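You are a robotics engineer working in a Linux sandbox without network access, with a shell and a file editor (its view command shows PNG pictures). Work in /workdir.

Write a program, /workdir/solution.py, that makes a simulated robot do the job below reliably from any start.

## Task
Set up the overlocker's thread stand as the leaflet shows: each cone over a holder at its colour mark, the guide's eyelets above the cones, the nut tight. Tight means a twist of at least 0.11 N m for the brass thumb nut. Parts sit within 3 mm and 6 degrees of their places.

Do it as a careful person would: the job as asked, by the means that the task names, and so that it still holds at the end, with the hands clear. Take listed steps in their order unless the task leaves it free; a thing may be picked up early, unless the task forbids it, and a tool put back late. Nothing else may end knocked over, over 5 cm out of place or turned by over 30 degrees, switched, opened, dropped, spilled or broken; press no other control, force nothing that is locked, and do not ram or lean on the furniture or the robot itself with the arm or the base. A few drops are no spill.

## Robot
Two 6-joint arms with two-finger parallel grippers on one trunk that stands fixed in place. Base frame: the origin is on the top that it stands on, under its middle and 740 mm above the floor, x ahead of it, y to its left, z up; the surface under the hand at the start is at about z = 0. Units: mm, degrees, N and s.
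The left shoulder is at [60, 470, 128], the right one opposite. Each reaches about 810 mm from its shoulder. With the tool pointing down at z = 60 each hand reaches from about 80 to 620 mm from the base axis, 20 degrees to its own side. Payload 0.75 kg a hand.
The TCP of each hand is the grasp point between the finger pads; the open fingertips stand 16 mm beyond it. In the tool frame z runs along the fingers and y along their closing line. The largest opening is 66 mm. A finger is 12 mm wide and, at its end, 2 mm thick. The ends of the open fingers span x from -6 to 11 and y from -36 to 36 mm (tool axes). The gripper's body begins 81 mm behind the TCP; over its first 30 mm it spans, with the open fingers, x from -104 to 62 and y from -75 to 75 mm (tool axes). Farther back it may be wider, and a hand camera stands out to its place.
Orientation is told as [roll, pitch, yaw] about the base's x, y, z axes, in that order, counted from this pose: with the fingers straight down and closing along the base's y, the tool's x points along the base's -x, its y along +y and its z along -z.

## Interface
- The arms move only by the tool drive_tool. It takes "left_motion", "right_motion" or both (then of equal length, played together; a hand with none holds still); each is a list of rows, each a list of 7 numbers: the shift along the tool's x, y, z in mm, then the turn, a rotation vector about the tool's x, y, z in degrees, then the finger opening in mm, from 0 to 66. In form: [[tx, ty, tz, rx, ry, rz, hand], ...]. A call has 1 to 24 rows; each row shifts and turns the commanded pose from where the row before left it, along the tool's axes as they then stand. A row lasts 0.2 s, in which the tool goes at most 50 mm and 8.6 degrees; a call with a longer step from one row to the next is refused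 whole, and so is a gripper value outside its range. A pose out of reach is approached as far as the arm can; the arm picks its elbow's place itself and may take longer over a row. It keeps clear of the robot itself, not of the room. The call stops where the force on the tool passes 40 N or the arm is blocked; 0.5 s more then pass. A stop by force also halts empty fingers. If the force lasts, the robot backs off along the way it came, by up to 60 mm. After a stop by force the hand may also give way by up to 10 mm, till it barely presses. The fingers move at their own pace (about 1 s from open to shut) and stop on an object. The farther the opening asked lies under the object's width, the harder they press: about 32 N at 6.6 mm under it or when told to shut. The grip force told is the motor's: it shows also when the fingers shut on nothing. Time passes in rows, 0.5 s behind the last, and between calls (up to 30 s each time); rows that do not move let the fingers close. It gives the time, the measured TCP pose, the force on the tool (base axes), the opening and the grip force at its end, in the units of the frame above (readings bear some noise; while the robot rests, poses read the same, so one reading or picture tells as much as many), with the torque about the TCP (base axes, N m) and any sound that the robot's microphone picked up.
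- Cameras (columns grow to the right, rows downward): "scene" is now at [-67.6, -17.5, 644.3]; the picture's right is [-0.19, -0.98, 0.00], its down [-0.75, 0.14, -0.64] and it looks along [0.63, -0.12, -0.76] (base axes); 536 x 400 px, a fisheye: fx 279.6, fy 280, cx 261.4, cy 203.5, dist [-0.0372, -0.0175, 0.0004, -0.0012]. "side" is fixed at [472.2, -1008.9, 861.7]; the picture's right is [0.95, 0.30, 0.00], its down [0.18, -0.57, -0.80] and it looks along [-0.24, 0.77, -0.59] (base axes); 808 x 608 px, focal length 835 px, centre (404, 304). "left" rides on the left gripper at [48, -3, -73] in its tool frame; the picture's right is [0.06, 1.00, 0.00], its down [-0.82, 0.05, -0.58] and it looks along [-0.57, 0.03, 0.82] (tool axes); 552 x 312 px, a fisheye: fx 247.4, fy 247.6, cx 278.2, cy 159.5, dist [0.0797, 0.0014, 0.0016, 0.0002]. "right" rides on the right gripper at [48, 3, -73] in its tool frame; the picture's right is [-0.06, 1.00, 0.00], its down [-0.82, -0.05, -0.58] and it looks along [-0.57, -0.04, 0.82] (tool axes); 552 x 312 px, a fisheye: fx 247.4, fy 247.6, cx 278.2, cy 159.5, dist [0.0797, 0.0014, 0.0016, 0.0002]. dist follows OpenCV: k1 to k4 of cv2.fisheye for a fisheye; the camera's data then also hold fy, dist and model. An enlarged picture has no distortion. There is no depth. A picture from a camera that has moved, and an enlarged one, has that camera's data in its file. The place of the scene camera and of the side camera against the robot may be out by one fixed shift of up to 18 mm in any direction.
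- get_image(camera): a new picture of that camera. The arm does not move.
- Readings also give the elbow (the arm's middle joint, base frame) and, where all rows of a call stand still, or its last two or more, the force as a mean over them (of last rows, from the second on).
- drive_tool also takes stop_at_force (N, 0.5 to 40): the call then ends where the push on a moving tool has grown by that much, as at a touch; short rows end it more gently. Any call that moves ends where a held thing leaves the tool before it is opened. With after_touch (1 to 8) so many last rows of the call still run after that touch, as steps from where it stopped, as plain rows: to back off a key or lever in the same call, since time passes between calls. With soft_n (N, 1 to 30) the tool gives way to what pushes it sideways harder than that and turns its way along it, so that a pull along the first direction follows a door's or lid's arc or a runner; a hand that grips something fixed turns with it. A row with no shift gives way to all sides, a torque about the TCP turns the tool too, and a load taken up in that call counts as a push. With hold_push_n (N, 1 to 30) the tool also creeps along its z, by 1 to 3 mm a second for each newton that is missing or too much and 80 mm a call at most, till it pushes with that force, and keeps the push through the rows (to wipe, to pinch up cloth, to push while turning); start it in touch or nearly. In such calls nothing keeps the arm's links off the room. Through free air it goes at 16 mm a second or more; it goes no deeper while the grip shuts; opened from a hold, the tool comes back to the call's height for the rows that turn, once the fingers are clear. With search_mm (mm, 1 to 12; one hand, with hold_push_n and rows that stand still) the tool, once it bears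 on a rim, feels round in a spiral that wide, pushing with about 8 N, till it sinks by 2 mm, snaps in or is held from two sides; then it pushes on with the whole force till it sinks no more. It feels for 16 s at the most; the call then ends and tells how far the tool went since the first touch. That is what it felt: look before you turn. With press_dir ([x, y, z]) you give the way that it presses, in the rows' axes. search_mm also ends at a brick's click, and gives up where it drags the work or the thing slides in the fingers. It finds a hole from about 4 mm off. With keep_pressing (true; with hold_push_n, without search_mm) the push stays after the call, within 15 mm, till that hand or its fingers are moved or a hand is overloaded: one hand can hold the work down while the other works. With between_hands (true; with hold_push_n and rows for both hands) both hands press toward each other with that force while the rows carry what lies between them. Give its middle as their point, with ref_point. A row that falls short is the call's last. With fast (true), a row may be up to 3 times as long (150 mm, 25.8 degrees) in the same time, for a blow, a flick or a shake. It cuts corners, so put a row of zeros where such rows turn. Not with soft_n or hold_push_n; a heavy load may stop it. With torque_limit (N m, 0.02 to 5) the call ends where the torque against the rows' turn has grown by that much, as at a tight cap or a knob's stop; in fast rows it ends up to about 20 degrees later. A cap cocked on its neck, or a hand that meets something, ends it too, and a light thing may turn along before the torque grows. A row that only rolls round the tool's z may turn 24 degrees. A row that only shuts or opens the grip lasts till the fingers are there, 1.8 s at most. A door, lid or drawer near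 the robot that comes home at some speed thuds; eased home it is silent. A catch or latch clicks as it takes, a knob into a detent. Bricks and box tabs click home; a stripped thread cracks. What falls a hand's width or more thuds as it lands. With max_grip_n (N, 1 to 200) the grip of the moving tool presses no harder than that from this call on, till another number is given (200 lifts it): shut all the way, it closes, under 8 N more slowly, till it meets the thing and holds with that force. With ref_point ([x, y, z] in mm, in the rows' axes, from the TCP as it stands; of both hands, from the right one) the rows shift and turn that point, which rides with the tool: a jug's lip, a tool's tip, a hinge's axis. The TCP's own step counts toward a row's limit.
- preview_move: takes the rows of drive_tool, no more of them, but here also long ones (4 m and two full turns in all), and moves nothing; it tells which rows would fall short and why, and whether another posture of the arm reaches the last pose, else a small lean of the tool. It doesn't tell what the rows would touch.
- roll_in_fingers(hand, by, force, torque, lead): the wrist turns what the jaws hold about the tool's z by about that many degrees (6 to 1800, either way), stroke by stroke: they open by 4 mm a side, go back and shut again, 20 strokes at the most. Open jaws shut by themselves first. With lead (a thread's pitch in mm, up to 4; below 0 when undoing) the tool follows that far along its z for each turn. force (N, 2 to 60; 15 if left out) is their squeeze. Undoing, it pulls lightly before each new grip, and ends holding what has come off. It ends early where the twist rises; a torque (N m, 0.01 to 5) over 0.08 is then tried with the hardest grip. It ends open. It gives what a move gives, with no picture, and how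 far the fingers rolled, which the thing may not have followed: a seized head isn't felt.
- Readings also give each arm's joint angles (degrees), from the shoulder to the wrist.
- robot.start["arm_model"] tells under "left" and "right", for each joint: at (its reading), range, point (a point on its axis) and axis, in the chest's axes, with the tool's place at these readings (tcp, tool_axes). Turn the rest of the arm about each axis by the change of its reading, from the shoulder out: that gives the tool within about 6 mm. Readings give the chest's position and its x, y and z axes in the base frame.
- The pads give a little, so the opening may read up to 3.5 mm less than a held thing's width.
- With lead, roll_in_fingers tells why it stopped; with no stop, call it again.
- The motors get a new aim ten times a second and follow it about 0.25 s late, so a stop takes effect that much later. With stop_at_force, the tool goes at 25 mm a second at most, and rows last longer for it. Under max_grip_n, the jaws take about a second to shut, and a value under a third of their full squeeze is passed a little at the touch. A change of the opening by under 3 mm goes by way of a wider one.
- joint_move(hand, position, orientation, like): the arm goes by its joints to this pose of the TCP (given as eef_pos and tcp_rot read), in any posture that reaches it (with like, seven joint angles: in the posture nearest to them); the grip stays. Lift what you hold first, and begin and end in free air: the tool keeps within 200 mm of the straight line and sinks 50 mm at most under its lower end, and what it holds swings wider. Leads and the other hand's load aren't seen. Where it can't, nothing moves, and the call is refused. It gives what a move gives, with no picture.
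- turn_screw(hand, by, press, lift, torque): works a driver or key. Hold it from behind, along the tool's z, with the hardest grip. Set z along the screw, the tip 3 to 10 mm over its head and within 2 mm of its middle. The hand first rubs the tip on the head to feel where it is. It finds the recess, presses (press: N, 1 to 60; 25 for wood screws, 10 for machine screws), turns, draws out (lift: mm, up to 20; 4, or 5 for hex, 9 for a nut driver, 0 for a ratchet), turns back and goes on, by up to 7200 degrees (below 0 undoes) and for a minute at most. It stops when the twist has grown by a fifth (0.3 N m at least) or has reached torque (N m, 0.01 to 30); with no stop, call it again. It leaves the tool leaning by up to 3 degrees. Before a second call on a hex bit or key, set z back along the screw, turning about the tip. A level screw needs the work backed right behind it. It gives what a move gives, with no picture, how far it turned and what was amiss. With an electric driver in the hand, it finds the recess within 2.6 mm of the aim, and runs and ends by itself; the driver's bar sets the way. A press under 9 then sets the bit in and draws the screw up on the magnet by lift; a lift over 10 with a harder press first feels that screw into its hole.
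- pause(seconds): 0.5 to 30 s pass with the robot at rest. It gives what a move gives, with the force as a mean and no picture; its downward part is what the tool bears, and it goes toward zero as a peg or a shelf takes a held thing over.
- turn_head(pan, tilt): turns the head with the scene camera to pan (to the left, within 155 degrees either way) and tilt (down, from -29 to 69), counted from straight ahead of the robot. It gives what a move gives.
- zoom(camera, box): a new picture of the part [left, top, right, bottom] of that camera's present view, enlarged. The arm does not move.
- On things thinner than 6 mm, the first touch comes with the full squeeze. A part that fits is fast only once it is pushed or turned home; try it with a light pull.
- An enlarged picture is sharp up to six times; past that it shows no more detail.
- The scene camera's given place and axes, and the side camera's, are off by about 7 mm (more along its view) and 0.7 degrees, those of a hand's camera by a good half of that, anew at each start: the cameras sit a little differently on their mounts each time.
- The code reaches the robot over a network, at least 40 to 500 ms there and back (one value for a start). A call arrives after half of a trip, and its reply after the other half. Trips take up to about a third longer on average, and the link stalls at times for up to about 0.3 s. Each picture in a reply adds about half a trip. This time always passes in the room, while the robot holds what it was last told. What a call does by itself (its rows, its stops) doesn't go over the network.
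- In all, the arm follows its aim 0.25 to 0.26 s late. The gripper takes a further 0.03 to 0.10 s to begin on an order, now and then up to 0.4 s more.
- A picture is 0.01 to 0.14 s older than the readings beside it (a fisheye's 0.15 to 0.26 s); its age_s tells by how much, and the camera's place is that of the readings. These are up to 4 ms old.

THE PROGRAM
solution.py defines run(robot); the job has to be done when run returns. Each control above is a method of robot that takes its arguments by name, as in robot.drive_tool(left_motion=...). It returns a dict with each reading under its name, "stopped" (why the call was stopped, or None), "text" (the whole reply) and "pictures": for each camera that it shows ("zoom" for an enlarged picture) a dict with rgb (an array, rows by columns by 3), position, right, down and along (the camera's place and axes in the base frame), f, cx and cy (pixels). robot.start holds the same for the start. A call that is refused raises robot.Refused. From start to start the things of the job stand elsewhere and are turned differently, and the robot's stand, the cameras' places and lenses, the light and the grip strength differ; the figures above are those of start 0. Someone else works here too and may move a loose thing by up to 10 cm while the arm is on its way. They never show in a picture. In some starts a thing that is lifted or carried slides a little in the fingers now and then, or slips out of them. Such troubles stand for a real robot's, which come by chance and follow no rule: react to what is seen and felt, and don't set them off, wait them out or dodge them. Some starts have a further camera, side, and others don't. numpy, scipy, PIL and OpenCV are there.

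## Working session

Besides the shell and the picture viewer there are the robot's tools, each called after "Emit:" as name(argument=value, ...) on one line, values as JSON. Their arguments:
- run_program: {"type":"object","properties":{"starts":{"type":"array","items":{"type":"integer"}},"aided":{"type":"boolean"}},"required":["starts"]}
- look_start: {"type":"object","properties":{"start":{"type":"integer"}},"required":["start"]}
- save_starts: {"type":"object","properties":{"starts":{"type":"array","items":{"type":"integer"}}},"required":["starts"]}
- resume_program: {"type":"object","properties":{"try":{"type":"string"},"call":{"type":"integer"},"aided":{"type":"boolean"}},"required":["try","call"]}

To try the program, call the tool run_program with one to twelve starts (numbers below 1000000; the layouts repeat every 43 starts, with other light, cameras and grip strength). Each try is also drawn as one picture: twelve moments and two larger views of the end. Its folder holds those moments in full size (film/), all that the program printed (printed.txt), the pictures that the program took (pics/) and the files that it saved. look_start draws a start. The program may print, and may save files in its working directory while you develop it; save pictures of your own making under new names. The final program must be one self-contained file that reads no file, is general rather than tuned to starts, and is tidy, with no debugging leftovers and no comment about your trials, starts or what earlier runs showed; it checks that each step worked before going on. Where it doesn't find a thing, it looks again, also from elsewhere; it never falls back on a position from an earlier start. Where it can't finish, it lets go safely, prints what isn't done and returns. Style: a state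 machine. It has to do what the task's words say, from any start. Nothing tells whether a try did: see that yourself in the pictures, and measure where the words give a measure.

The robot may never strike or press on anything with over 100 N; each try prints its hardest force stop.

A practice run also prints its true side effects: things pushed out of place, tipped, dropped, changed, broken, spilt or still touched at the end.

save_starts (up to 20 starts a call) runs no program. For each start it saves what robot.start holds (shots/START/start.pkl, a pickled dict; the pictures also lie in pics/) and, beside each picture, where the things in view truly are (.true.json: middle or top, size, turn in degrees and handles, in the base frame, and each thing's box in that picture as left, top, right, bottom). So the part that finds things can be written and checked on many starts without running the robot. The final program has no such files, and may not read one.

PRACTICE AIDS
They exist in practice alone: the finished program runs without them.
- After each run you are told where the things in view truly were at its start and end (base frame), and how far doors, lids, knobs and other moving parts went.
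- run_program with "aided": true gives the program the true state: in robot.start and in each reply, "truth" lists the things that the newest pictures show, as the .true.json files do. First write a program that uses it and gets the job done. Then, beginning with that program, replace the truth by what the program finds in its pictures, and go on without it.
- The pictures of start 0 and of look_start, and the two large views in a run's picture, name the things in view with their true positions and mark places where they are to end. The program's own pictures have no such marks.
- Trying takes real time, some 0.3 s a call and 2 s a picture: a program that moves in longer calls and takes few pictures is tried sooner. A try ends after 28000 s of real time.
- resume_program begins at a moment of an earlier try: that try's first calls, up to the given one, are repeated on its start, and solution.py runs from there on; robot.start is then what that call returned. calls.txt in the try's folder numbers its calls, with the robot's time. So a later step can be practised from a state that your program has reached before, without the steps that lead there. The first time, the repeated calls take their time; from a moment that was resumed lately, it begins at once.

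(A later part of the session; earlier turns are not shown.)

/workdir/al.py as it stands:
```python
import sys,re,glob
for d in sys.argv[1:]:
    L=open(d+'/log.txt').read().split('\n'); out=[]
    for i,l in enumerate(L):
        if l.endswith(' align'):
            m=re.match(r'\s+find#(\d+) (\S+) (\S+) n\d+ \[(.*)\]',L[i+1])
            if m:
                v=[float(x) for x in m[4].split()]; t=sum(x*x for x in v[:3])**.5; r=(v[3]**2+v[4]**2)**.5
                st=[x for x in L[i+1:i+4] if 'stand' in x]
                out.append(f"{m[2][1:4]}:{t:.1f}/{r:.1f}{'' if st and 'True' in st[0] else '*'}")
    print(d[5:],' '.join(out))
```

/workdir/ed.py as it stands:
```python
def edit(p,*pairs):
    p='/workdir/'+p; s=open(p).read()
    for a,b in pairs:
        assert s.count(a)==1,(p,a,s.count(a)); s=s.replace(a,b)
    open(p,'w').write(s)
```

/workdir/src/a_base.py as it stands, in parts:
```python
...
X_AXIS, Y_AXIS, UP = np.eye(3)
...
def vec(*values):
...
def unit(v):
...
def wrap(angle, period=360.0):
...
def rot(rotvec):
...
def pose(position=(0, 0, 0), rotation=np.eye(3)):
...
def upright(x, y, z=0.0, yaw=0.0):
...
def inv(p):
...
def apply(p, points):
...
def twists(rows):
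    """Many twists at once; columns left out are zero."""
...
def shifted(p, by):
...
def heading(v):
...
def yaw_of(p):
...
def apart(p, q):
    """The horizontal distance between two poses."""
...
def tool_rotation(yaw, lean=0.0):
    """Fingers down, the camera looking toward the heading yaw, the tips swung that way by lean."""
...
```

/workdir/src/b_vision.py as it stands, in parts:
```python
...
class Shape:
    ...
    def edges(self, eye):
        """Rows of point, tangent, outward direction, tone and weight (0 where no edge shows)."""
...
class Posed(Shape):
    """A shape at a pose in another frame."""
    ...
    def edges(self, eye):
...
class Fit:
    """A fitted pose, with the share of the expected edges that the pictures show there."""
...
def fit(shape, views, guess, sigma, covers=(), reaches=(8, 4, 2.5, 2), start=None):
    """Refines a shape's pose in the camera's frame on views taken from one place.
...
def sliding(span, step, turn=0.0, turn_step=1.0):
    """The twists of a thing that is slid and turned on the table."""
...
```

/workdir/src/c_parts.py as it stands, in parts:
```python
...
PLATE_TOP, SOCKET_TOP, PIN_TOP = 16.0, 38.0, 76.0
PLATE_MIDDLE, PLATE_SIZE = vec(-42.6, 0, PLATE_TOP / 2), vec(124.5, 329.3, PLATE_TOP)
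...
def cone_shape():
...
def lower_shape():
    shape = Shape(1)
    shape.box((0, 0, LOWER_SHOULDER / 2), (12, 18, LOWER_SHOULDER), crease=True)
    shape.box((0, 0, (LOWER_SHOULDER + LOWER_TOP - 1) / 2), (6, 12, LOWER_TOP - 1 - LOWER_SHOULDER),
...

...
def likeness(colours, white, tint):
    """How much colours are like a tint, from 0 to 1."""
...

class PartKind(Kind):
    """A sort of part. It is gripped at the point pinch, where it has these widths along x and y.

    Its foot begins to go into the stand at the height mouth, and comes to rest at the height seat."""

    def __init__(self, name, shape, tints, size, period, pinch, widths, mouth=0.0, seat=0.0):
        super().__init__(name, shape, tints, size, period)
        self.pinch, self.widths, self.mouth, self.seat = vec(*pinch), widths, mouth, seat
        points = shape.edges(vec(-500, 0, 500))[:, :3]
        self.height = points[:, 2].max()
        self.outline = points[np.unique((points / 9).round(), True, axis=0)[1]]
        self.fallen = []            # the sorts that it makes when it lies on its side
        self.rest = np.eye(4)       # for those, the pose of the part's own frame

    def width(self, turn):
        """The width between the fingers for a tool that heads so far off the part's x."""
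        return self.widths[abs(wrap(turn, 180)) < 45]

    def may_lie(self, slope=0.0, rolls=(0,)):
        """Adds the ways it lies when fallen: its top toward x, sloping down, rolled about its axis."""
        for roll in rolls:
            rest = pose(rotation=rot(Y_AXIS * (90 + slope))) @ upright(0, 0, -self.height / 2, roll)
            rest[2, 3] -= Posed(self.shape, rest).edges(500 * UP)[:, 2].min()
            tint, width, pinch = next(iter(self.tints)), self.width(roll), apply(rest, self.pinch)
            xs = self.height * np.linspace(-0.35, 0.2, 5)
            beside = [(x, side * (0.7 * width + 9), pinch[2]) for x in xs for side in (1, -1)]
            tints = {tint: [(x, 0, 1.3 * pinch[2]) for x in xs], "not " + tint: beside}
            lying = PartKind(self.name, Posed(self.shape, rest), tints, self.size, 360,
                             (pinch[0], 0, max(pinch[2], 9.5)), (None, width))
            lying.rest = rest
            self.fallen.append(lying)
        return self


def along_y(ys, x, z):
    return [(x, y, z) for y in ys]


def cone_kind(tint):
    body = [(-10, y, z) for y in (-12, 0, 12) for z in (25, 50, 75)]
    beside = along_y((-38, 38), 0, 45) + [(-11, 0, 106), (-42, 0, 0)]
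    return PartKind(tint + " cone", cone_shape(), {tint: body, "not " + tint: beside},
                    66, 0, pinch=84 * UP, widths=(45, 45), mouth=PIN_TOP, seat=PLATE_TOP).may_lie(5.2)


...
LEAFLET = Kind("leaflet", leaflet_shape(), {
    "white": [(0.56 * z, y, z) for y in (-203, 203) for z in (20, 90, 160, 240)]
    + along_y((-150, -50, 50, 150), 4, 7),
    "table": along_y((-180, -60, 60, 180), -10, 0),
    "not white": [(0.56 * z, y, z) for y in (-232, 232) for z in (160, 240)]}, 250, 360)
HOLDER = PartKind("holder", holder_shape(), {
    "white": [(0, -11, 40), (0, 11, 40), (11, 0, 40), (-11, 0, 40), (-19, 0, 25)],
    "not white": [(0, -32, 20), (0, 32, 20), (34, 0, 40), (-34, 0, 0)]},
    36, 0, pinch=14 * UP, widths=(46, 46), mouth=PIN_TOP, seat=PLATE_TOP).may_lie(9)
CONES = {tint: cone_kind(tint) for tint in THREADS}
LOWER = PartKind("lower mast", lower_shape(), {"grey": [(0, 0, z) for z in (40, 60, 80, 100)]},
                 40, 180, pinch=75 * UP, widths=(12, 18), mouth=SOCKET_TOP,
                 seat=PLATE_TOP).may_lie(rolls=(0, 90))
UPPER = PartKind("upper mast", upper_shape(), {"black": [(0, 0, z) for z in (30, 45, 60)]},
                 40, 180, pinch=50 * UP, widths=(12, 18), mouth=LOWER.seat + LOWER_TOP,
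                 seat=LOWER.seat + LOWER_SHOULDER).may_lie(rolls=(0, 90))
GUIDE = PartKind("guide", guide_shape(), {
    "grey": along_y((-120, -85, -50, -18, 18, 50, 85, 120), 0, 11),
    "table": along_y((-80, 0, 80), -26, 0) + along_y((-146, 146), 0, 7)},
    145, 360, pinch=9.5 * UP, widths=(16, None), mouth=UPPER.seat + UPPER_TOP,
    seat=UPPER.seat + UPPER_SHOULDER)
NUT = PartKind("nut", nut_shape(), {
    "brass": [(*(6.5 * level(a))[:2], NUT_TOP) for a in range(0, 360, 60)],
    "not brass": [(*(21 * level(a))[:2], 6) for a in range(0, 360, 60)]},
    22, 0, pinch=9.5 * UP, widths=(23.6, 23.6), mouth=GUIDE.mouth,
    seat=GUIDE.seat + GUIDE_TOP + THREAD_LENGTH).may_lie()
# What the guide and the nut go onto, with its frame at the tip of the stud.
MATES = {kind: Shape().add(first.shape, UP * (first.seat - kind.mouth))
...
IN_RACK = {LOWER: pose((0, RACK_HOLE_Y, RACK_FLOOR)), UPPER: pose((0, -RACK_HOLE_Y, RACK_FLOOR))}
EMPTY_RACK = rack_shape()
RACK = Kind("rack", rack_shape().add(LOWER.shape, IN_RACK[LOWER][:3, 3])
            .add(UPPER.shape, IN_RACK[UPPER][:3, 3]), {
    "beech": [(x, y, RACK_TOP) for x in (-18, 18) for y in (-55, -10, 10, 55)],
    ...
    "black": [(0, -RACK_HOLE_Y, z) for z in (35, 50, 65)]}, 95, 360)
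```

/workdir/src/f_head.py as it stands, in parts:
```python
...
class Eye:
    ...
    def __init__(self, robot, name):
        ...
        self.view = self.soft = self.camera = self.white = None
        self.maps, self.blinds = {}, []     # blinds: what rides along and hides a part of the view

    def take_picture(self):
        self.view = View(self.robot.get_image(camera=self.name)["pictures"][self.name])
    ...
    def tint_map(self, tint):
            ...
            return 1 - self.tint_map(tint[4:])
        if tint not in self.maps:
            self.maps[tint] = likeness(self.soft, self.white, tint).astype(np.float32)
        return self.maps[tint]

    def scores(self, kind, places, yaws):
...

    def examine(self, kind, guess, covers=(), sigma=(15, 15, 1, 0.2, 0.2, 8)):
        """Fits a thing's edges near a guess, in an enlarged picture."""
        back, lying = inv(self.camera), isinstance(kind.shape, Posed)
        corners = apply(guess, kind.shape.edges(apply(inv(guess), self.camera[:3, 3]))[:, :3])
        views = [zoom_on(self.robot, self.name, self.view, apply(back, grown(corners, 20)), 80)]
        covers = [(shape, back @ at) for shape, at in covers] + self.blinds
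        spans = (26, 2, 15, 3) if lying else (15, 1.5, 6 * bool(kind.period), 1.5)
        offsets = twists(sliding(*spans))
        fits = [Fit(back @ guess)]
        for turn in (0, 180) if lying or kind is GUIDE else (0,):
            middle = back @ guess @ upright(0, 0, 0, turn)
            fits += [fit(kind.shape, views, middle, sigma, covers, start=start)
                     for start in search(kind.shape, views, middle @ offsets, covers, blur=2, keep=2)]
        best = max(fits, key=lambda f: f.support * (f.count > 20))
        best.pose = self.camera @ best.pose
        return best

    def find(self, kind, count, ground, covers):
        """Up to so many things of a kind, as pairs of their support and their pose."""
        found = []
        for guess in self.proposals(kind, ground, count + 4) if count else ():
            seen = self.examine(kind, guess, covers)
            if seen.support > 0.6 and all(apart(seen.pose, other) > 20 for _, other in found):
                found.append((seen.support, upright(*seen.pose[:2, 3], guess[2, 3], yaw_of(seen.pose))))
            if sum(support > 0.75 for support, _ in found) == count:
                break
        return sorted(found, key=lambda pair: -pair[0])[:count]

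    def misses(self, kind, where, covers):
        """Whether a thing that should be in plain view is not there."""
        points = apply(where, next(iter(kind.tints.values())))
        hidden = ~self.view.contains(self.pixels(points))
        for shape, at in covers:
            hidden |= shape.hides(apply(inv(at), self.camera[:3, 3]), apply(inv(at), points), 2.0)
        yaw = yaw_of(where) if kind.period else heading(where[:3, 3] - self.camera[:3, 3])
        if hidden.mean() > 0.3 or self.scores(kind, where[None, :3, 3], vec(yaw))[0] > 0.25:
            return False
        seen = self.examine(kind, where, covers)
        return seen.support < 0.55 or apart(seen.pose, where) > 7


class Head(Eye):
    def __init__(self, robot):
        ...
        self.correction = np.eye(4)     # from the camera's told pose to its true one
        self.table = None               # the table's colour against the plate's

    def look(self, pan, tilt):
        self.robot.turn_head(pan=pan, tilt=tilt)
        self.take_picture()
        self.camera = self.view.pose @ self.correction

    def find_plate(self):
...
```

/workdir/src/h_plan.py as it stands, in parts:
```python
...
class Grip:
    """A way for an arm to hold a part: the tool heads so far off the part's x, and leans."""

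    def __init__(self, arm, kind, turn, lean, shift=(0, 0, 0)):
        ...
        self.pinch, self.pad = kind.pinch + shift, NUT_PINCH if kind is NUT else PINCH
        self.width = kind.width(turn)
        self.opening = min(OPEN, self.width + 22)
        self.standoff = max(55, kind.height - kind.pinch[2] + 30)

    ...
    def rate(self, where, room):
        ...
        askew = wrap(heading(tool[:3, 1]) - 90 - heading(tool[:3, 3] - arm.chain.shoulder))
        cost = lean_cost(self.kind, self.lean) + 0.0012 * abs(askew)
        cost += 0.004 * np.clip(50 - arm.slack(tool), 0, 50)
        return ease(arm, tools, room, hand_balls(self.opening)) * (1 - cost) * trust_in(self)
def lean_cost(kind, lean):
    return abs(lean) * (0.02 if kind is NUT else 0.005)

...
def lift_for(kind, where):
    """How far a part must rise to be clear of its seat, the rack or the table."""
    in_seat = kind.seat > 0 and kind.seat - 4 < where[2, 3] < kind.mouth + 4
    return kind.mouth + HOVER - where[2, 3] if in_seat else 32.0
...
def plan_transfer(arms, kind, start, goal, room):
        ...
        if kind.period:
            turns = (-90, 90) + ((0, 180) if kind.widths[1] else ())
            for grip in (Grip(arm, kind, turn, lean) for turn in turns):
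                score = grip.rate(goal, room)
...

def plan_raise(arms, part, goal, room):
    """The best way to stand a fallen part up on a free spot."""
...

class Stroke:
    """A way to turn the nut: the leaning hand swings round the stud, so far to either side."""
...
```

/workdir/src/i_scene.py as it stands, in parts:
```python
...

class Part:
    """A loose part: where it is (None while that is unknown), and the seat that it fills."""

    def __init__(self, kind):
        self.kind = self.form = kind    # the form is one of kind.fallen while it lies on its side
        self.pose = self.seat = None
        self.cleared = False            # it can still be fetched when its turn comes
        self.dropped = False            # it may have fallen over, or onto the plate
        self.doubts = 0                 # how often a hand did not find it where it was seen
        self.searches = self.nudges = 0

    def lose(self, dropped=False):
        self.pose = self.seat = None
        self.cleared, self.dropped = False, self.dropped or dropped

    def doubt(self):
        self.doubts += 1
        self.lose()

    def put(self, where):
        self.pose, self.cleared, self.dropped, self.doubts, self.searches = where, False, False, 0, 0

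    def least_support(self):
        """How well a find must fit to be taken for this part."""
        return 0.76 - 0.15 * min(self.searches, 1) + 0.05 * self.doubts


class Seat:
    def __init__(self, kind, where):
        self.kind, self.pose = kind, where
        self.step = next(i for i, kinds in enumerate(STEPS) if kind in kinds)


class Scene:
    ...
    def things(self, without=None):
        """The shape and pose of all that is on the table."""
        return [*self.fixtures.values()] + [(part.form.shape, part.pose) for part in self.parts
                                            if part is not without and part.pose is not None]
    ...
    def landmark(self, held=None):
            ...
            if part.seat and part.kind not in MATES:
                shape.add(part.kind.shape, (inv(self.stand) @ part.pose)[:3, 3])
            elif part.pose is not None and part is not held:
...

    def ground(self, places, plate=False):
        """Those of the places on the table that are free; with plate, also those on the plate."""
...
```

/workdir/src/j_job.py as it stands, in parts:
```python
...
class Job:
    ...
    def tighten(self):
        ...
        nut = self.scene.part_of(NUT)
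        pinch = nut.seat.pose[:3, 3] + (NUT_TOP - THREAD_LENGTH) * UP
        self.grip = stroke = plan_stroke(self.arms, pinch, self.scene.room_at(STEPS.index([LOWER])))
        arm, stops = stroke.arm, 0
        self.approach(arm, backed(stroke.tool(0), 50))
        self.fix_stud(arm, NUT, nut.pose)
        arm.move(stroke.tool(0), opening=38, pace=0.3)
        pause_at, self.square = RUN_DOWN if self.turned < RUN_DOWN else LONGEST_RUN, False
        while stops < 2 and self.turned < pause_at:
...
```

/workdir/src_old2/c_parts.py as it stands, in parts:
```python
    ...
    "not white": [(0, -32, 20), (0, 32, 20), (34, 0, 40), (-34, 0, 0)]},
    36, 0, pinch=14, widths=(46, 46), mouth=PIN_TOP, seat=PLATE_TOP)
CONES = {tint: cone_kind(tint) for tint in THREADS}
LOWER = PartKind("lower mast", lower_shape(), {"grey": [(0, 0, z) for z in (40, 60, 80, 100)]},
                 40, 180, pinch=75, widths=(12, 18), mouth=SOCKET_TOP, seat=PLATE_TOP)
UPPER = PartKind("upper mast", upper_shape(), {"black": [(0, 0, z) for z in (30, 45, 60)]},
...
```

```bash
cd /workdir; awk '/^#(36[0-9]|37[0-9]) /{p=1} /^#41[0-9] /{exit} p' runs/030_start6/log.txt | cut -c1-170; echo; awk '/^#(29[0-9]) /{p=1} /^#33[0-9] /{exit} p' runs/030_start13/log.txt | cut -c1-170; grep -h "!!" runs/030_*/log.txt | cut -c1-220 | grep -v torque; grep -c centre runs/030_*/log.txt; python3 al.py runs/030_*
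```

```text
#360 t645 r656 check
   find#362 scblack 0.99 n248 [-0.75 -0.16 -0.04  0.09  0.19 -2.3 ]
   move#363 r 3 [ 295. -520.  250.] err [ 0.4 -1.4  1.9] slack 197 g 65.9
   HEAD#366 black cone 1.00 n299 [-0.4  -0.33 -0.11 -0.13 -0.19  9.28]
#366 t653 r665 take_stock
#367 t653 r667 choose
#367 t653 r667 fetch cred right lean 0 turn 98 from [ 195. -306.    0.] to [ 187. -175.   16.] 
   move#368 r 3 [ 197. -304.  150.] err [0.3 0.1 1.7] slack 287 g 65.9
   find#370 scred 0.98 n314 [-1.34 -0.2  -0.87  0.11  0.04 -1.02]
   move#371 r 2 [ 197. -302.  101.] err [0.4 0.5 0.4] slack 323 g 65.9
   creep True calls 2 [1.36 1.59 8.48] -> [ 0.07 -0.    2.84]
   lower 2.8 [ 195.6 -303.1   92.1] F [-0.4 -0.6  4.4] g 65.9
   move#376 r 1 [ 196. -303.  124.] err [0.1 1.8 2.7] slack 301 g 43.2
#376 t673 r680 carry
   !! 377 drive_tool stopped in row 10 (right hand): the held thing left the tool; the commanded pose is now the measured one ['heard: thud']
PRINT carry: stopped in row 10 (right hand): the held thing left the tool; the commanded pose is now the measured one
#377 t676 r683 recover
   move#383 r 1 [ 198. -260.  230.] err [-0.1  2.2  3.5] slack 202 g 15.8
   move#384 r 1 [ 198. -257.  263.] err [-0.5  1.5  1.1] slack 178 g 65.9
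#384 t687 r689 survey
   move#385 r 3 [ 295. -520.  250.] err [2.7 1.8 1.8] slack 196 g 65.9
#387 t692 r694 take_stock
   scene finds#393 cred []
   scene finds#394 cred_lying0 [(0.99, 181.0, -372.0, 0.0, -89)]
#394 t692 r707 choose
PRINT choose: no red cone is within reach
#394 t692 r707 recover
#396 t701 r710 survey
#398 t702 r712 take_stock
   scene finds#404 cred []
   scene finds#405 cred_lying0 [(0.99, 181.0, -372.0, 0.0, -89)]
#405 t702 r724 choose
PRINT choose: no red cone is within reach
#405 t702 r724 recover
#407 t712 r726 survey
#409 t714 r728 take_stock
   scene finds#415 cred []
   scene finds#416 cred_lying0 [(0.99, 181.0, -372.0, 0.0, -89)]

#299 t430 r491 recover
   move#305 r 1 [ 170. -268.  149.] err [-0.2  0.6  0.8] slack 285 g 16.0
   move#306 r 1 [ 170. -268.  180.] err [0.8 1.3 1.6] slack 263 g 66.0
#306 t439 r498 survey
   move#307 r 3 [ 295. -520.  250.] err [ 1.6  0.7 -1.5] slack 204 g 66.0
#309 t445 r503 take_stock
   scene finds#311 cteal [(1.0, 173.0, -265.0, 0.0, -48)]
   scene finds#316 cteal_lying0 []
#316 t445 r521 choose
#316 t445 r521 fetch cteal right lean 0 turn 139 from [ 173. -265.    0.] to [ 297. -116.   16.] 
   move#317 r 3 [ 173. -262.  150.] err [1.5 0.4 0.3] slack 279 g 66.0
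   find#319 scteal 1.00 n319 [-2.1   0.81  0.18  0.18  0.32 -0.92]
   move#320 r 2 [ 173. -259.  102.] err [0.5 1.4 0.1] slack 312 g 66.0
   creep True calls 2 [1.11 2.53 8.06] -> [0.24 0.45 2.02]
   lower 2.0 [ 172.8 -259.3   94.9] F [ 0.1 -0.6  6.6] g 66.0
   move#325 r 1 [ 173. -259.  126.] err [ 0.2  0.6 -0.4] slack 293 g 44.5
#325 t468 r533 carry
   move#326 r 3 [ 299. -113.  184.] err [ 1.1  0.7 -2.1] slack 103 g 43.8
#326 t475 r540 align
   find#328 scteal 0.96 n295 [-0.04  0.7  -2.33  0.36  0.01  1.44]
   stand True [-0.03  0.02 -0.01  0.05  0.1   0.02]
   !! 299 drive_tool stopped in row 6 (right hand): the held thing left the tool; the commanded pose is now the measured one []
   !! 377 drive_tool stopped in row 10 (right hand): the held thing left the tool; the commanded pose is now the measured one ['heard: thud']
runs/030_start13/log.txt:0
runs/030_start16/log.txt:1
runs/030_start28/log.txt:1
runs/030_start6/log.txt:1
030_start13 HOL:0.3/0.2 HOL:0.9/1.2 HOL:0.4/0.1 HOL:4.4/0.6 NUT:0.5/0.2 cye:0.6/0.2 cte:2.4/0.4 cbl:2.1/0.1 cre:0.5/0.2 LOW:0.8/0.8 LOW:0.6/0.2 UPP:1.7/0.7 GUI:1.0/1.2 NUT:0.2/1.0
030_start16 HOL:0.5/0.2 HOL:0.3/0.1 HOL:0.4/0.2 HOL:0.4/0.4 cye:0.5/0.3 cye:0.9/0.5 cte:0.3/0.3 cbl:0.3/0.2 cre:2.9/0.2 LOW:0.8/0.1 UPP:2.6/0.3 GUI:4.8/0.8 NUT:0.9/0.5
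030_start28 HOL:1.0/0.3 HOL:0.4/0.1 HOL:0.5/0.0 HOL:0.8/0.3 GUI:0.9/0.2 cye:0.4/0.2* cte:0.5/0.1 cbl:1.0/0.3 cre:0.3/0.3 LOW:1.0/0.7 UPP:1.9/0.4 GUI:0.4/0.1 NUT:0.5/0.1
030_start6 HOL:0.9/2.0 HOL:0.2/0.0 HOL:0.4/0.1 HOL:0.2/0.1 cye:0.4/0.3* cte:0.2/0.2 cbl:0.4/0.1
```

View /workdir/runs/030_start6/film.png

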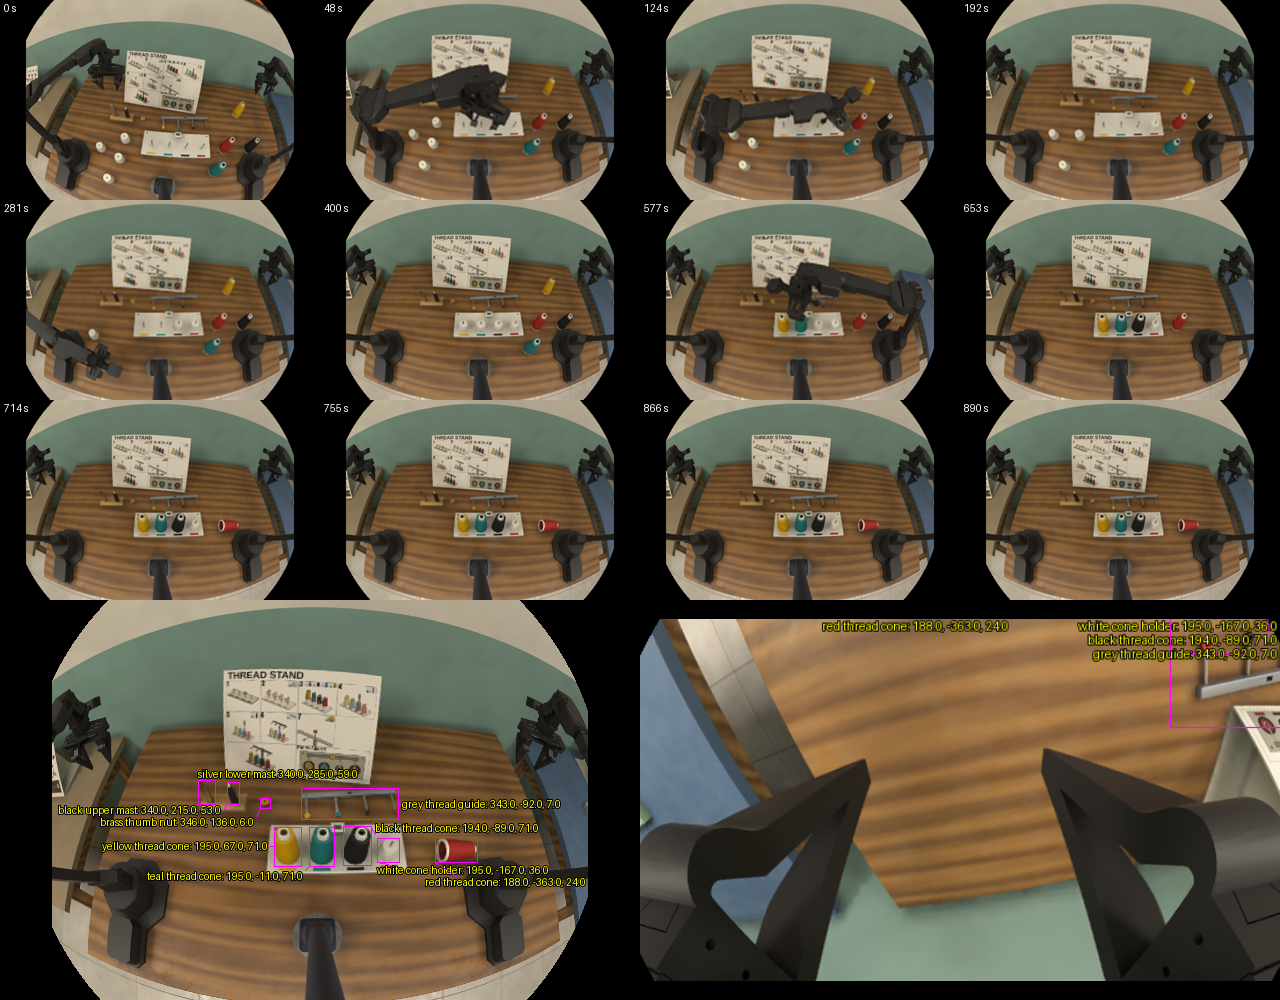

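```bash
cd /workdir; rm -rf src_old3; cp -r src src_old3; python3 - <<'EOF'
from ed import edit
s=open('src/c_parts.py').read()
a=s.index('class PartKind(Kind):'); b=s.index('def along_y')
s=s[:a]+'''class PartKind(Kind):
    """A sort of part. It is gripped at the height pinch, where it has these widths along x and y.

    Its foot begins to go into the stand at the height mouth, and comes to rest at the height seat."""

    def __init__(self, name, shape, tints, size, period, pinch, widths, mouth, seat):
        super().__init__(name, shape, tints, size, period)
        self.pinch, self.widths, self.mouth, self.seat = pinch * UP, widths, mouth, seat
        self.points = shape.edges(vec(-500, 0, 500))[:, :3]
        self.outline = self.points[np.unique((self.points / 9).round(), True, axis=0)[1]]
        self.height = self.points[:, 2].max()
        self.fallen, self.lying, self.spine, self.shifts, self.taper = [], None, None, [], 0.0

    def may_fall(self, lying, tilts, shifts, taper=0.0):
        """Tells its tilt when it lies on its side, the others at which it may come to rest, and
        where else it can be gripped, from the pinch; it narrows upward by taper."""
        long = np.abs(self.points[:, 1]).max()
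        self.spine = vec(0, 0, self.height) if lying else vec(0, 2 * long, 0)
        self.lying, self.taper = lying, taper
        self.shifts = [shift * unit(self.spine) for shift in shifts]
        rolls = (0, 90) if self.period == 180 else (0,)
        tilts = [(tilt, roll) for tilt in (0, lying, *tilts) if tilt is not None for roll in rolls]
        self.fallen = [Fallen(self, rot(Y_AXIS * tilt) @ rot(UP * roll)) for tilt, roll in tilts]
        return self

    def width(self, turn):
        """The width between the fingers for a tool that heads so far off the part's x."""
        return self.widths[abs(wrap(turn, 180)) < 45]

    def turns(self):
        """The headings off its x at which the fingers can close on it."""
        return [turn for turn in range(0, 360, 90 if self.period else 15) if self.width(turn)]

    def resting(self, rotation):
        """Its pose when it is turned so and touches the table, with its middle over the origin."""
        middle = rotation @ vec(0, 0, self.height / 2)
        return pose((*-middle[:2], -(self.points @ rotation[2]).min()), rotation)


class Fallen(Kind):
    """A way in which a dropped part may have come to rest; rest is the pose of the part's frame."""

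    def __init__(self, kind, rotation):
        self.rest, spine = kind.resting(rotation), rotation @ kind.spine
        middle, tint = apply(self.rest, UP * kind.height / 2), "new " + next(iter(kind.tints))
        inside = middle + np.outer(np.linspace(-0.38, 0.22, 5), spine)
        aside = (Y_AXIS if kind.lying else rotation[:, 0]) * (0.7 * kind.widths[0] + 11)
        ends = middle + np.outer((1, -1), spine / 2 + 14 * unit(spine))
        period = 360 if kind.period or abs(rotation[2, 2]) < 0.99 else 0
        tints = {tint: inside, "not " + tint: np.r_[inside + aside, inside - aside, ends]}
        super().__init__(kind.name, Posed(kind.shape, self.rest), tints, kind.size, period)


'''+s[b:]
open('src/c_parts.py','w').write(s)
edit('src/c_parts.py',
('''    return PartKind(tint + " cone", cone_shape(), {tint: body, "not " + tint: beside},
                    66, 0, pinch=84 * UP, widths=(45, 45), mouth=PIN_TOP, seat=PLATE_TOP).may_lie(5.2)
''','''    kind = PartKind(tint + " cone", cone_shape(), {tint: body, "not " + tint: beside},
                    66, 0, pinch=84, widths=(45, 45), mouth=PIN_TOP, seat=PLATE_TOP)
    return kind.may_fall(95.2, (75, 115, 52, 27, 138), shifts=(0, -27, -54), taper=0.18)
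'''),
("pinch=14 * UP, widths=(46, 46), mouth=PIN_TOP, seat=PLATE_TOP).may_lie(9)","pinch=14, widths=(46, 46), mouth=PIN_TOP, seat=PLATE_TOP)"),
('''pinch=75 * UP, widths=(12, 18), mouth=SOCKET_TOP,
                 seat=PLATE_TOP).may_lie(rolls=(0, 90))''','''pinch=75, widths=(12, 18), mouth=SOCKET_TOP, seat=PLATE_TOP)'''),
("pinch=50 * UP","pinch=50"),("LOWER_SHOULDER).may_lie(rolls=(0, 90))","LOWER_SHOULDER)"),
("145, 360, pinch=9.5 * UP","145, 360, pinch=9.5"),("22, 0, pinch=9.5 * UP","22, 0, pinch=9.5"),
("THREAD_LENGTH).may_lie()\n",'''THREAD_LENGTH)
HOLDER.may_fall(100.9, (180, 70, 35, 135), shifts=(0, 10), taper=0.38)
LOWER.may_fall(90, (75, 105, 52, 27), shifts=(0, -25, -50))
UPPER.may_fall(90, (75, 105, 52, 27), shifts=(0, -28))
GUIDE.may_fall(None, (20, -20, 45, -45), shifts=(0, 78, -78))
NUT.may_fall(90, (35,), shifts=(-2.5,))
'''))

edit('src/f_head.py',
('''        self.maps, self.blinds = {}, []     # blinds: what rides along and hides a part of the view
''','''        self.maps, self.blinds = {}, []     # blinds: what rides along and hides a part of the view
        self.news = 1.0                     # where the picture has changed, from 0 to 1
'''),
('''        if tint not in self.maps:
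            self.maps[tint] = likeness(self.soft, self.white, tint).astype(np.float32)
''','''        if tint not in self.maps:
            share = likeness(self.soft, self.white, tint.removeprefix("new "))
            self.maps[tint] = (share * self.news if tint.startswith("new ") else share).astype(np.float32)
'''))
s=open('src/f_head.py').read()
a=s.index('    def examine('); b=s.index('    def misses(')
s=s[:a]+'''    def examine(self, kind, guess, covers=(), sigma=(15, 15, 1, 0.2, 0.2, 8)):
        """Fits a thing's edges near a guess, in an enlarged picture."""
        back, eye = inv(self.camera), self.camera[:3, 3]
        corners = apply(guess, kind.shape.edges(apply(inv(guess), eye))[:, :3])
        views = [zoom_on(self.robot, self.name, self.view, apply(back, grown(corners, 20)), 80)]
        covers = [(shape, back @ at) for shape, at in covers] + self.blinds
        offsets, lifts = twists(sliding(15, 1.5, 6 * bool(kind.period), 1.5)), [0]
        if isinstance(kind, Fallen):        # it may be tilted, and rest on other things
            offsets, lifts = twists(sliding(20, 2, 12 * bool(kind.period), 3)), [0, 40]
            sigma = (25, 25, 25, 12, 12, 12)
        turns = (0, 180) if kind.period and (len(lifts) > 1 or kind is GUIDE) else (0,)
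        fits = [Fit(back @ guess)]
        for turn, lift in itertools.product(turns, lifts):
            up = (eye - corners.mean(0)) * lift / (eye - corners.mean(0))[2]
            middle = back @ shifted(guess, up) @ upright(0, 0, 0, turn)
            fits += [fit(kind.shape, views, middle, sigma, covers, start=start)
                     for start in search(kind.shape, views, middle @ offsets, covers, blur=2, keep=2)]
        best = max(fits, key=lambda f: f.support * (f.count > 20))
        best.pose = self.camera @ best.pose
        return best

    def find(self, kind, count, ground, covers):
        """Up to so many standing things of a kind, as pairs of their support and their pose."""
        found = []
        for guess in self.proposals(kind, ground, count + 4) if count else ():
            seen = self.examine(kind, guess, covers)
            if seen.support > 0.6 and all(apart(seen.pose, other) > 20 for _, other in found):
                found.append((seen.support, upright(*seen.pose[:2, 3], guess[2, 3], yaw_of(seen.pose))))
            if sum(support > 0.8 for support, _ in found) == count:
                break
        return sorted(found, key=lambda pair: -pair[0])[:count]

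    def find_fallen(self, kind, ground, covers):
        """The best fit of a part that rests in any way."""
        best = Fit(None)
        for form in kind.fallen:
            for guess in self.proposals(form, ground, 2):
                seen = self.examine(form, guess, covers)
                if seen.support > best.support and seen.count > 40:
                    best = Fit(seen.pose @ form.rest, seen.support)
                if best.support > 0.9:
                    return best
        return best

'''+s[b:]
open('src/f_head.py','w').write(s)
edit('src/f_head.py',('''        self.table = None               # the table's colour against the plate's
''','''        self.table = None               # the table's colour against the plate's
        self.angles, self.memory = None, {}
'''),('''        self.camera = self.view.pose @ self.correction
''','''        self.camera, self.angles, self.news = self.view.pose @ self.correction, (pan, tilt), 1.0
        if self.angles in self.memory:
            change = np.log((self.soft + 12) / (self.memory[self.angles] + 12))
            change = np.abs(cv2.GaussianBlur(change, (0, 0), 1) - np.median(change, (0, 1))).max(-1)
            change = cv2.morphologyEx(change, cv2.MORPH_CLOSE, np.ones((7, 7), np.uint8))
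            self.news = np.clip(change / 0.05 - 0.8, 0, 1)

    def remember(self):
        """Keeps the picture, so that a later one tells what has changed."""
        self.memory[self.angles] = self.soft
'''))

s=open('src/h_plan.py').read()
a=s.index('def plan_raise('); b=s.index('class Stroke')
s=s[:a]+'''def any_grips(arms, kind, where, room):
    """All grips from above on a part in any pose, with their scores, the best first."""
    floor, itself = apply(where, kind.points)[:, 2].min(), Room([(kind.shape, where)])
    grips = []
    for turn, lean in itertools.product(kind.turns(), range(-180, 180, 9)):
        _, closing, reaching = (where[:3, :3] @ tool_rotation(turn, lean))[2]
        for shift in kind.shifts if reaching < -0.58 and abs(closing) < 0.45 else ():
            too_low = max(0, floor + 9.5 - apply(where, kind.pinch + shift)[2])
            for grip in (Grip(arm, kind, turn, lean, shift + too_low * where[2, :3]) for arm in arms):
                body = apply(grip.tool(where), HAND_BODY[:, :3])
                if np.all(itself.distance(body, table=False) > HAND_BODY[:, 3] + 4):
                    grips.append((grip.rate(where, room), grip))
    return sorted(grips, key=lambda pair: -pair[0])


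def plan_rescue(arms, kind, start, goal, room):
    """The best way to take a part from any pose to a free spot: standing, or else lying handily."""
    best, grips = Transfer(), any_grips(arms, kind, start, room)
    spots = free_spots(kind, start, goal, room)[:150:6]
    for tilt in (0, kind.lying, -kind.lying) if kind.lying else (0,):
        worth = 0.4 if tilt else 1.0
        rests = [(score * worth, grip, kind.resting(rot(tool_rotation(grip.turn)[:, 1] * tilt)))
                 for score, grip in grips]
        rests = [(score, grip, rest) for score, grip, rest in rests if grip.tool(rest)[2, 2] < -0.4]
        for (score, grip, rest), spot, askew in itertools.product(rests[:24], spots, (0, 50, -50)):
            if score <= best.score + 0.02:
                break
            yaw = heading(spot[:3, 3] - grip.arm.chain.shoulder) + askew
            end = upright(*spot[:3, 3], yaw + 90 - heading(grip.tool(rest)[:3, 1])) @ rest
            if room.distance(apply(end, kind.outline), table=False).min() > 18:
                score = min(score, worth * grip.rate(end, room))
                if tilt and score > best.score:     # it has to be stood up from there
                    raising = Grip(grip.arm, kind, grip.turn, math.copysign(54, tilt))
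                    score = min(score, worth * raising.rate(shifted(end, 4 * UP), room))
                best = max(best, Transfer(score, grip, end), key=lambda transfer: transfer.score)
    return best


'''+s[b:]
open('src/h_plan.py','w').write(s)
edit('src/h_plan.py',
('''    """A way for an arm to hold a part: the tool heads so far off the part's x, and leans."""''',
 '''    """A way for an arm to hold a part: the tool heads so far off its x, and leans off its axis."""'''),
("        self.width = kind.width(turn)\n","        self.width = kind.width(turn) - kind.taper * shift[2]\n"),
("max(55, kind.height - kind.pinch[2] + 30)","max(55, (kind.height - self.pinch[2]) * math.cos(math.radians(lean)) + 30)"),
('''        cost = lean_cost(self.kind, self.lean) + 0.0012 * abs(askew)
''','''        lean = math.degrees(math.acos(np.clip(-tool[2, 2], -1, 1)))
        cost = lean_cost(self.kind, lean) + 0.0012 * abs(askew)
'''),
('''    return abs(lean) * (0.02 if kind is NUT else 0.005)''','''    return 0.005 * abs(lean) + 0.015 * min(abs(lean), 21) * (kind is NUT)'''),
('''            turns = (-90, 90) + ((0, 180) if kind.widths[1] else ())
            for grip in (Grip(arm, kind, turn, lean) for turn in turns):''','''            for grip in (Grip(arm, kind, turn, lean) for turn in kind.turns()):'''),
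('''    in_seat = kind.seat > 0 and kind.seat - 4 < where[2, 3] < kind.mouth + 4''','''    in_seat = where[2, 2] > 0.7 and kind.seat - 4 < where[2, 3] < kind.mouth + 4'''))

s=open('src/i_scene.py').read()
a=s.index('class Part:'); b=s.index('class Seat')
s=s[:a]+'''class Part:
    """A loose part: where it is (None while that is unknown), and the seat that it fills."""

    def __init__(self, kind):
        self.kind, self.pose, self.seat = kind, None, None
        self.cleared = False        # it can still be fetched when its turn comes
        self.dropped = False        # it may have fallen over, or onto other things
        self.doubts = 0             # how often it could not be fetched from where it was seen
        self.searches = self.moves = 0

    def lose(self, dropped=False):
        self.pose = self.seat = None
        self.cleared, self.dropped = False, self.dropped or dropped

    def doubt(self):
        self.doubts += 1
        self.lose()

    def put(self, where):
        self.pose, self.cleared, self.dropped = where, False, where[2, 2] < 0.99
        self.doubts, self.searches, self.moves = 0, 0, self.moves + 1

    def astray(self):
        """Whether it has come to rest in another way than standing on the table."""
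        return self.dropped and self.pose is not None and (self.pose[2, 2] < 0.995 or self.pose[2, 3] > 7)

    def least_support(self):
        """How well a find must fit to be taken for this part."""
        return 0.76 - 0.15 * min(self.searches, 1) + 0.05 * self.doubts


'''+s[b:]
a=s.index('    def ground(')
s=s[:a]+'''    def free(self, places):
        """Those of the places on the table that no known thing stands on."""
        room = self.room()
        return np.concatenate([some[room.distance(some + 5 * UP, table=False) > 2]
                               for some in np.array_split(places, 1 + len(places) // 5000)])

    def floor(self, places):
        """The places on the table, or on the plate where that covers it."""
        off = np.abs(apply(inv(self.stand), places) - PLATE_MIDDLE)
        return np.c_[places[:, :2], PLATE_TOP * np.all(off[:, :2] < PLATE_SIZE[:2] / 2, 1)]

    def verify(self, eye):
        """Forgets the places of the loose parts that a camera does not see there any more."""
        for part in self.parts:
            standing = part in self.loose(part.kind) and not part.astray()
            if standing and eye.misses(part.kind, part.pose, self.things(part)):
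                part.lose()

    def seek(self, eye, thorough=False):
        """Looks in a camera's view for all that has no known place."""
        for kind, shape in ((LEAFLET, LEAFLET.shape), (RACK, EMPTY_RACK)):
            for _, where in eye.find(kind, int(kind not in self.fixtures), self.free, []):
                self.fixtures[kind] = shape, where
                for mast in self.lost(IN_RACK) if kind is RACK else ():
                    mast.pose = where @ IN_RACK[mast.kind]
        for kind in KINDS:
            lost = self.lost([kind])
            finds = eye.find(kind, len(lost), self.free, self.things())
            for part, (support, where) in itertools.zip_longest(lost, finds, fillvalue=(0, None)):
                if support < 0.9 and (part.dropped or thorough):
                    fallen = eye.find_fallen(kind, self.floor, self.things())
                    if fallen.support > max(support, part.least_support()):
                        support, where, part.dropped = fallen.support, fallen.pose, True
                if support > part.least_support():
                    part.pose = where


'''
s=s.replace('part.form.shape','part.kind.shape')
open('src/i_scene.py','w').write(s)
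EOF
grep -n "form\|nudges\|functools" src/j_job.py src/a_base.py
```

```text
src/j_job.py:75:            seen = self.measure(grip.arm, part, part.pose, slack, 3 if part.form is part.kind else 9)
src/j_job.py:94:        self.held, part.pose, part.form = held @ part.form.rest, part.pose @ part.form.rest, part.kind
src/j_job.py:147:        form = part.form
src/j_job.py:148:        sight = Sight(arm, grown(apply(guess, form.outline), slack + 4))
src/j_job.py:149:        near = guess @ twists(sliding(slack, max(1, slack / 14), turn * bool(form.period), turn / 3))
src/j_job.py:151:        seen = sight.find(form.shape, guess, sigma, near, self.scene.things(part))
src/j_job.py:207:        standing = [part for part in parts if part.form is part.kind]
src/j_job.py:306:        arm, lift = self.grip.arm, lift_for(self.part.form, self.part.pose)
src/j_job.py:385:            if part.kind in CONES.values() and off > 2 and part.nudges < 3:
src/j_job.py:394:        part.nudges += 1
src/a_base.py:9:import functools
src/a_base.py:16:from scipy.spatial.transform import Rotation
```

```bash
cd /workdir && ls && wc -l src/*.py && cat build.sh && cat src/a_base.py
```

```text
P1.pkl
PF.pkl
PF2.pkl
S.pkl
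al.py
build.sh
bundle.py
dev.py
ed.py
lint.py
lv.py
mont.py
pics
resume.txt
rough.py
rp.py
runs
shots
solution.py
src
src_old1
src_old2
src_old3
start0
t1.py
t10.py
t11.py
t12.py
t13.py
t2.py
t20.py
t21.py
t22.py
t23.py
t24.py
t3.py
t30.py
t31.py
t32.py
t33.py
t4.py
t40.py
t41.py
t42.py
t5.py
t6.py
t7.py
t8.py
t9.py
truth.py
v
x
xlib.py
   113 src/a_base.py
   335 src/b_vision.py
   264 src/c_parts.py
    86 src/d_chain.py
   288 src/e_arm.py
   206 src/f_head.py
    73 src/g_hand.py
   294 src/h_plan.py
   129 src/i_scene.py
   521 src/j_job.py
  2309 total
#!/bin/bash
# build.sh [experiment.py]: concatenates the sources (and an experiment that overrides run)
cd /workdir; cat src/*.py $@ > solution.py; python3 -c "import ast;ast.parse(open('solution.py').read())"
"""Sets up an overlocker's thread stand: holders, cones, two masts, the guide and the nut.

The head camera maps the table. The hand cameras then measure, by fitting edge models of the
parts to their pictures, where a part lies, how it sits in the fingers and where its seat is.
Poses are 4x4 matrices; units are mm, degrees and N.
"""
import collections
import contextlib
import functools
import itertools
import math

import cv2
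import numpy as np
from scipy.spatial import ConvexHull
from scipy.spatial.transform import Rotation

# ---------------------------------------------------------------------------------- geometry

X_AXIS, Y_AXIS, UP = np.eye(3)
TOOL_DOWN = np.diag([-1.0, 1.0, -1.0])


def vec(*values):
    return np.array(values, float)


def norm(v):
    return float(np.linalg.norm(v))


def unit(v):
    return v / np.maximum(np.linalg.norm(v, axis=-1, keepdims=True), 1e-9)


def wrap(angle, period=360.0):
    return (angle + period / 2) % period - period / 2


def rot(rotvec):
    return Rotation.from_rotvec(rotvec, degrees=True).as_matrix()


def rotvec(matrix):
    return Rotation.from_matrix(matrix[:3, :3]).as_rotvec(degrees=True)


def pose(position=(0, 0, 0), rotation=np.eye(3)):
    out = np.eye(4)
    out[:3, :3], out[:3, 3] = rotation, position
    return out


def upright(x, y, z=0.0, yaw=0.0):
    return pose((x, y, z), rot(UP * yaw))


def inv(p):
    return pose(-p[:3, :3].T @ p[:3, 3], p[:3, :3].T)


def apply(p, points):
    return np.asarray(points, float) @ p[:3, :3].T + p[:3, 3]


def twist(x):
    """The pose of a shift x[:3] and a rotation vector x[3:]."""
    return pose(x[:3], rot(x[3:]))


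def twists(rows):
    """Many twists at once; columns left out are zero."""
    rows = np.pad(rows, ((0, 0), (0, 6 - rows.shape[1])))
    out = np.tile(np.eye(4), (len(rows), 1, 1))
    out[:, :3, :3], out[:, :3, 3] = rot(rows[:, 3:]), rows[:, :3]
    return out


def untwist(p):
    return np.r_[p[:3, 3], rotvec(p)]


def shifted(p, by):
    return pose(p[:3, 3] + by, p[:3, :3])


def backed(tool, distance):
    return tool @ pose((0, 0, -distance))


def heading(v):
    return math.degrees(math.atan2(v[1], v[0]))


def yaw_of(p):
    return heading(p[:3, 0])


def apart(p, q):
    """The horizontal distance between two poses."""
    return norm((p - q)[:2, 3])


def level(angle):
    """The horizontal unit vector of a heading."""
    return vec(math.cos(math.radians(angle)), math.sin(math.radians(angle)), 0)


def tool_rotation(yaw, lean=0.0):
    """Fingers down, the camera looking toward the heading yaw, the tips swung that way by lean."""
    return rot(UP * yaw) @ rot(-Y_AXIS * lean) @ TOOL_DOWN
```

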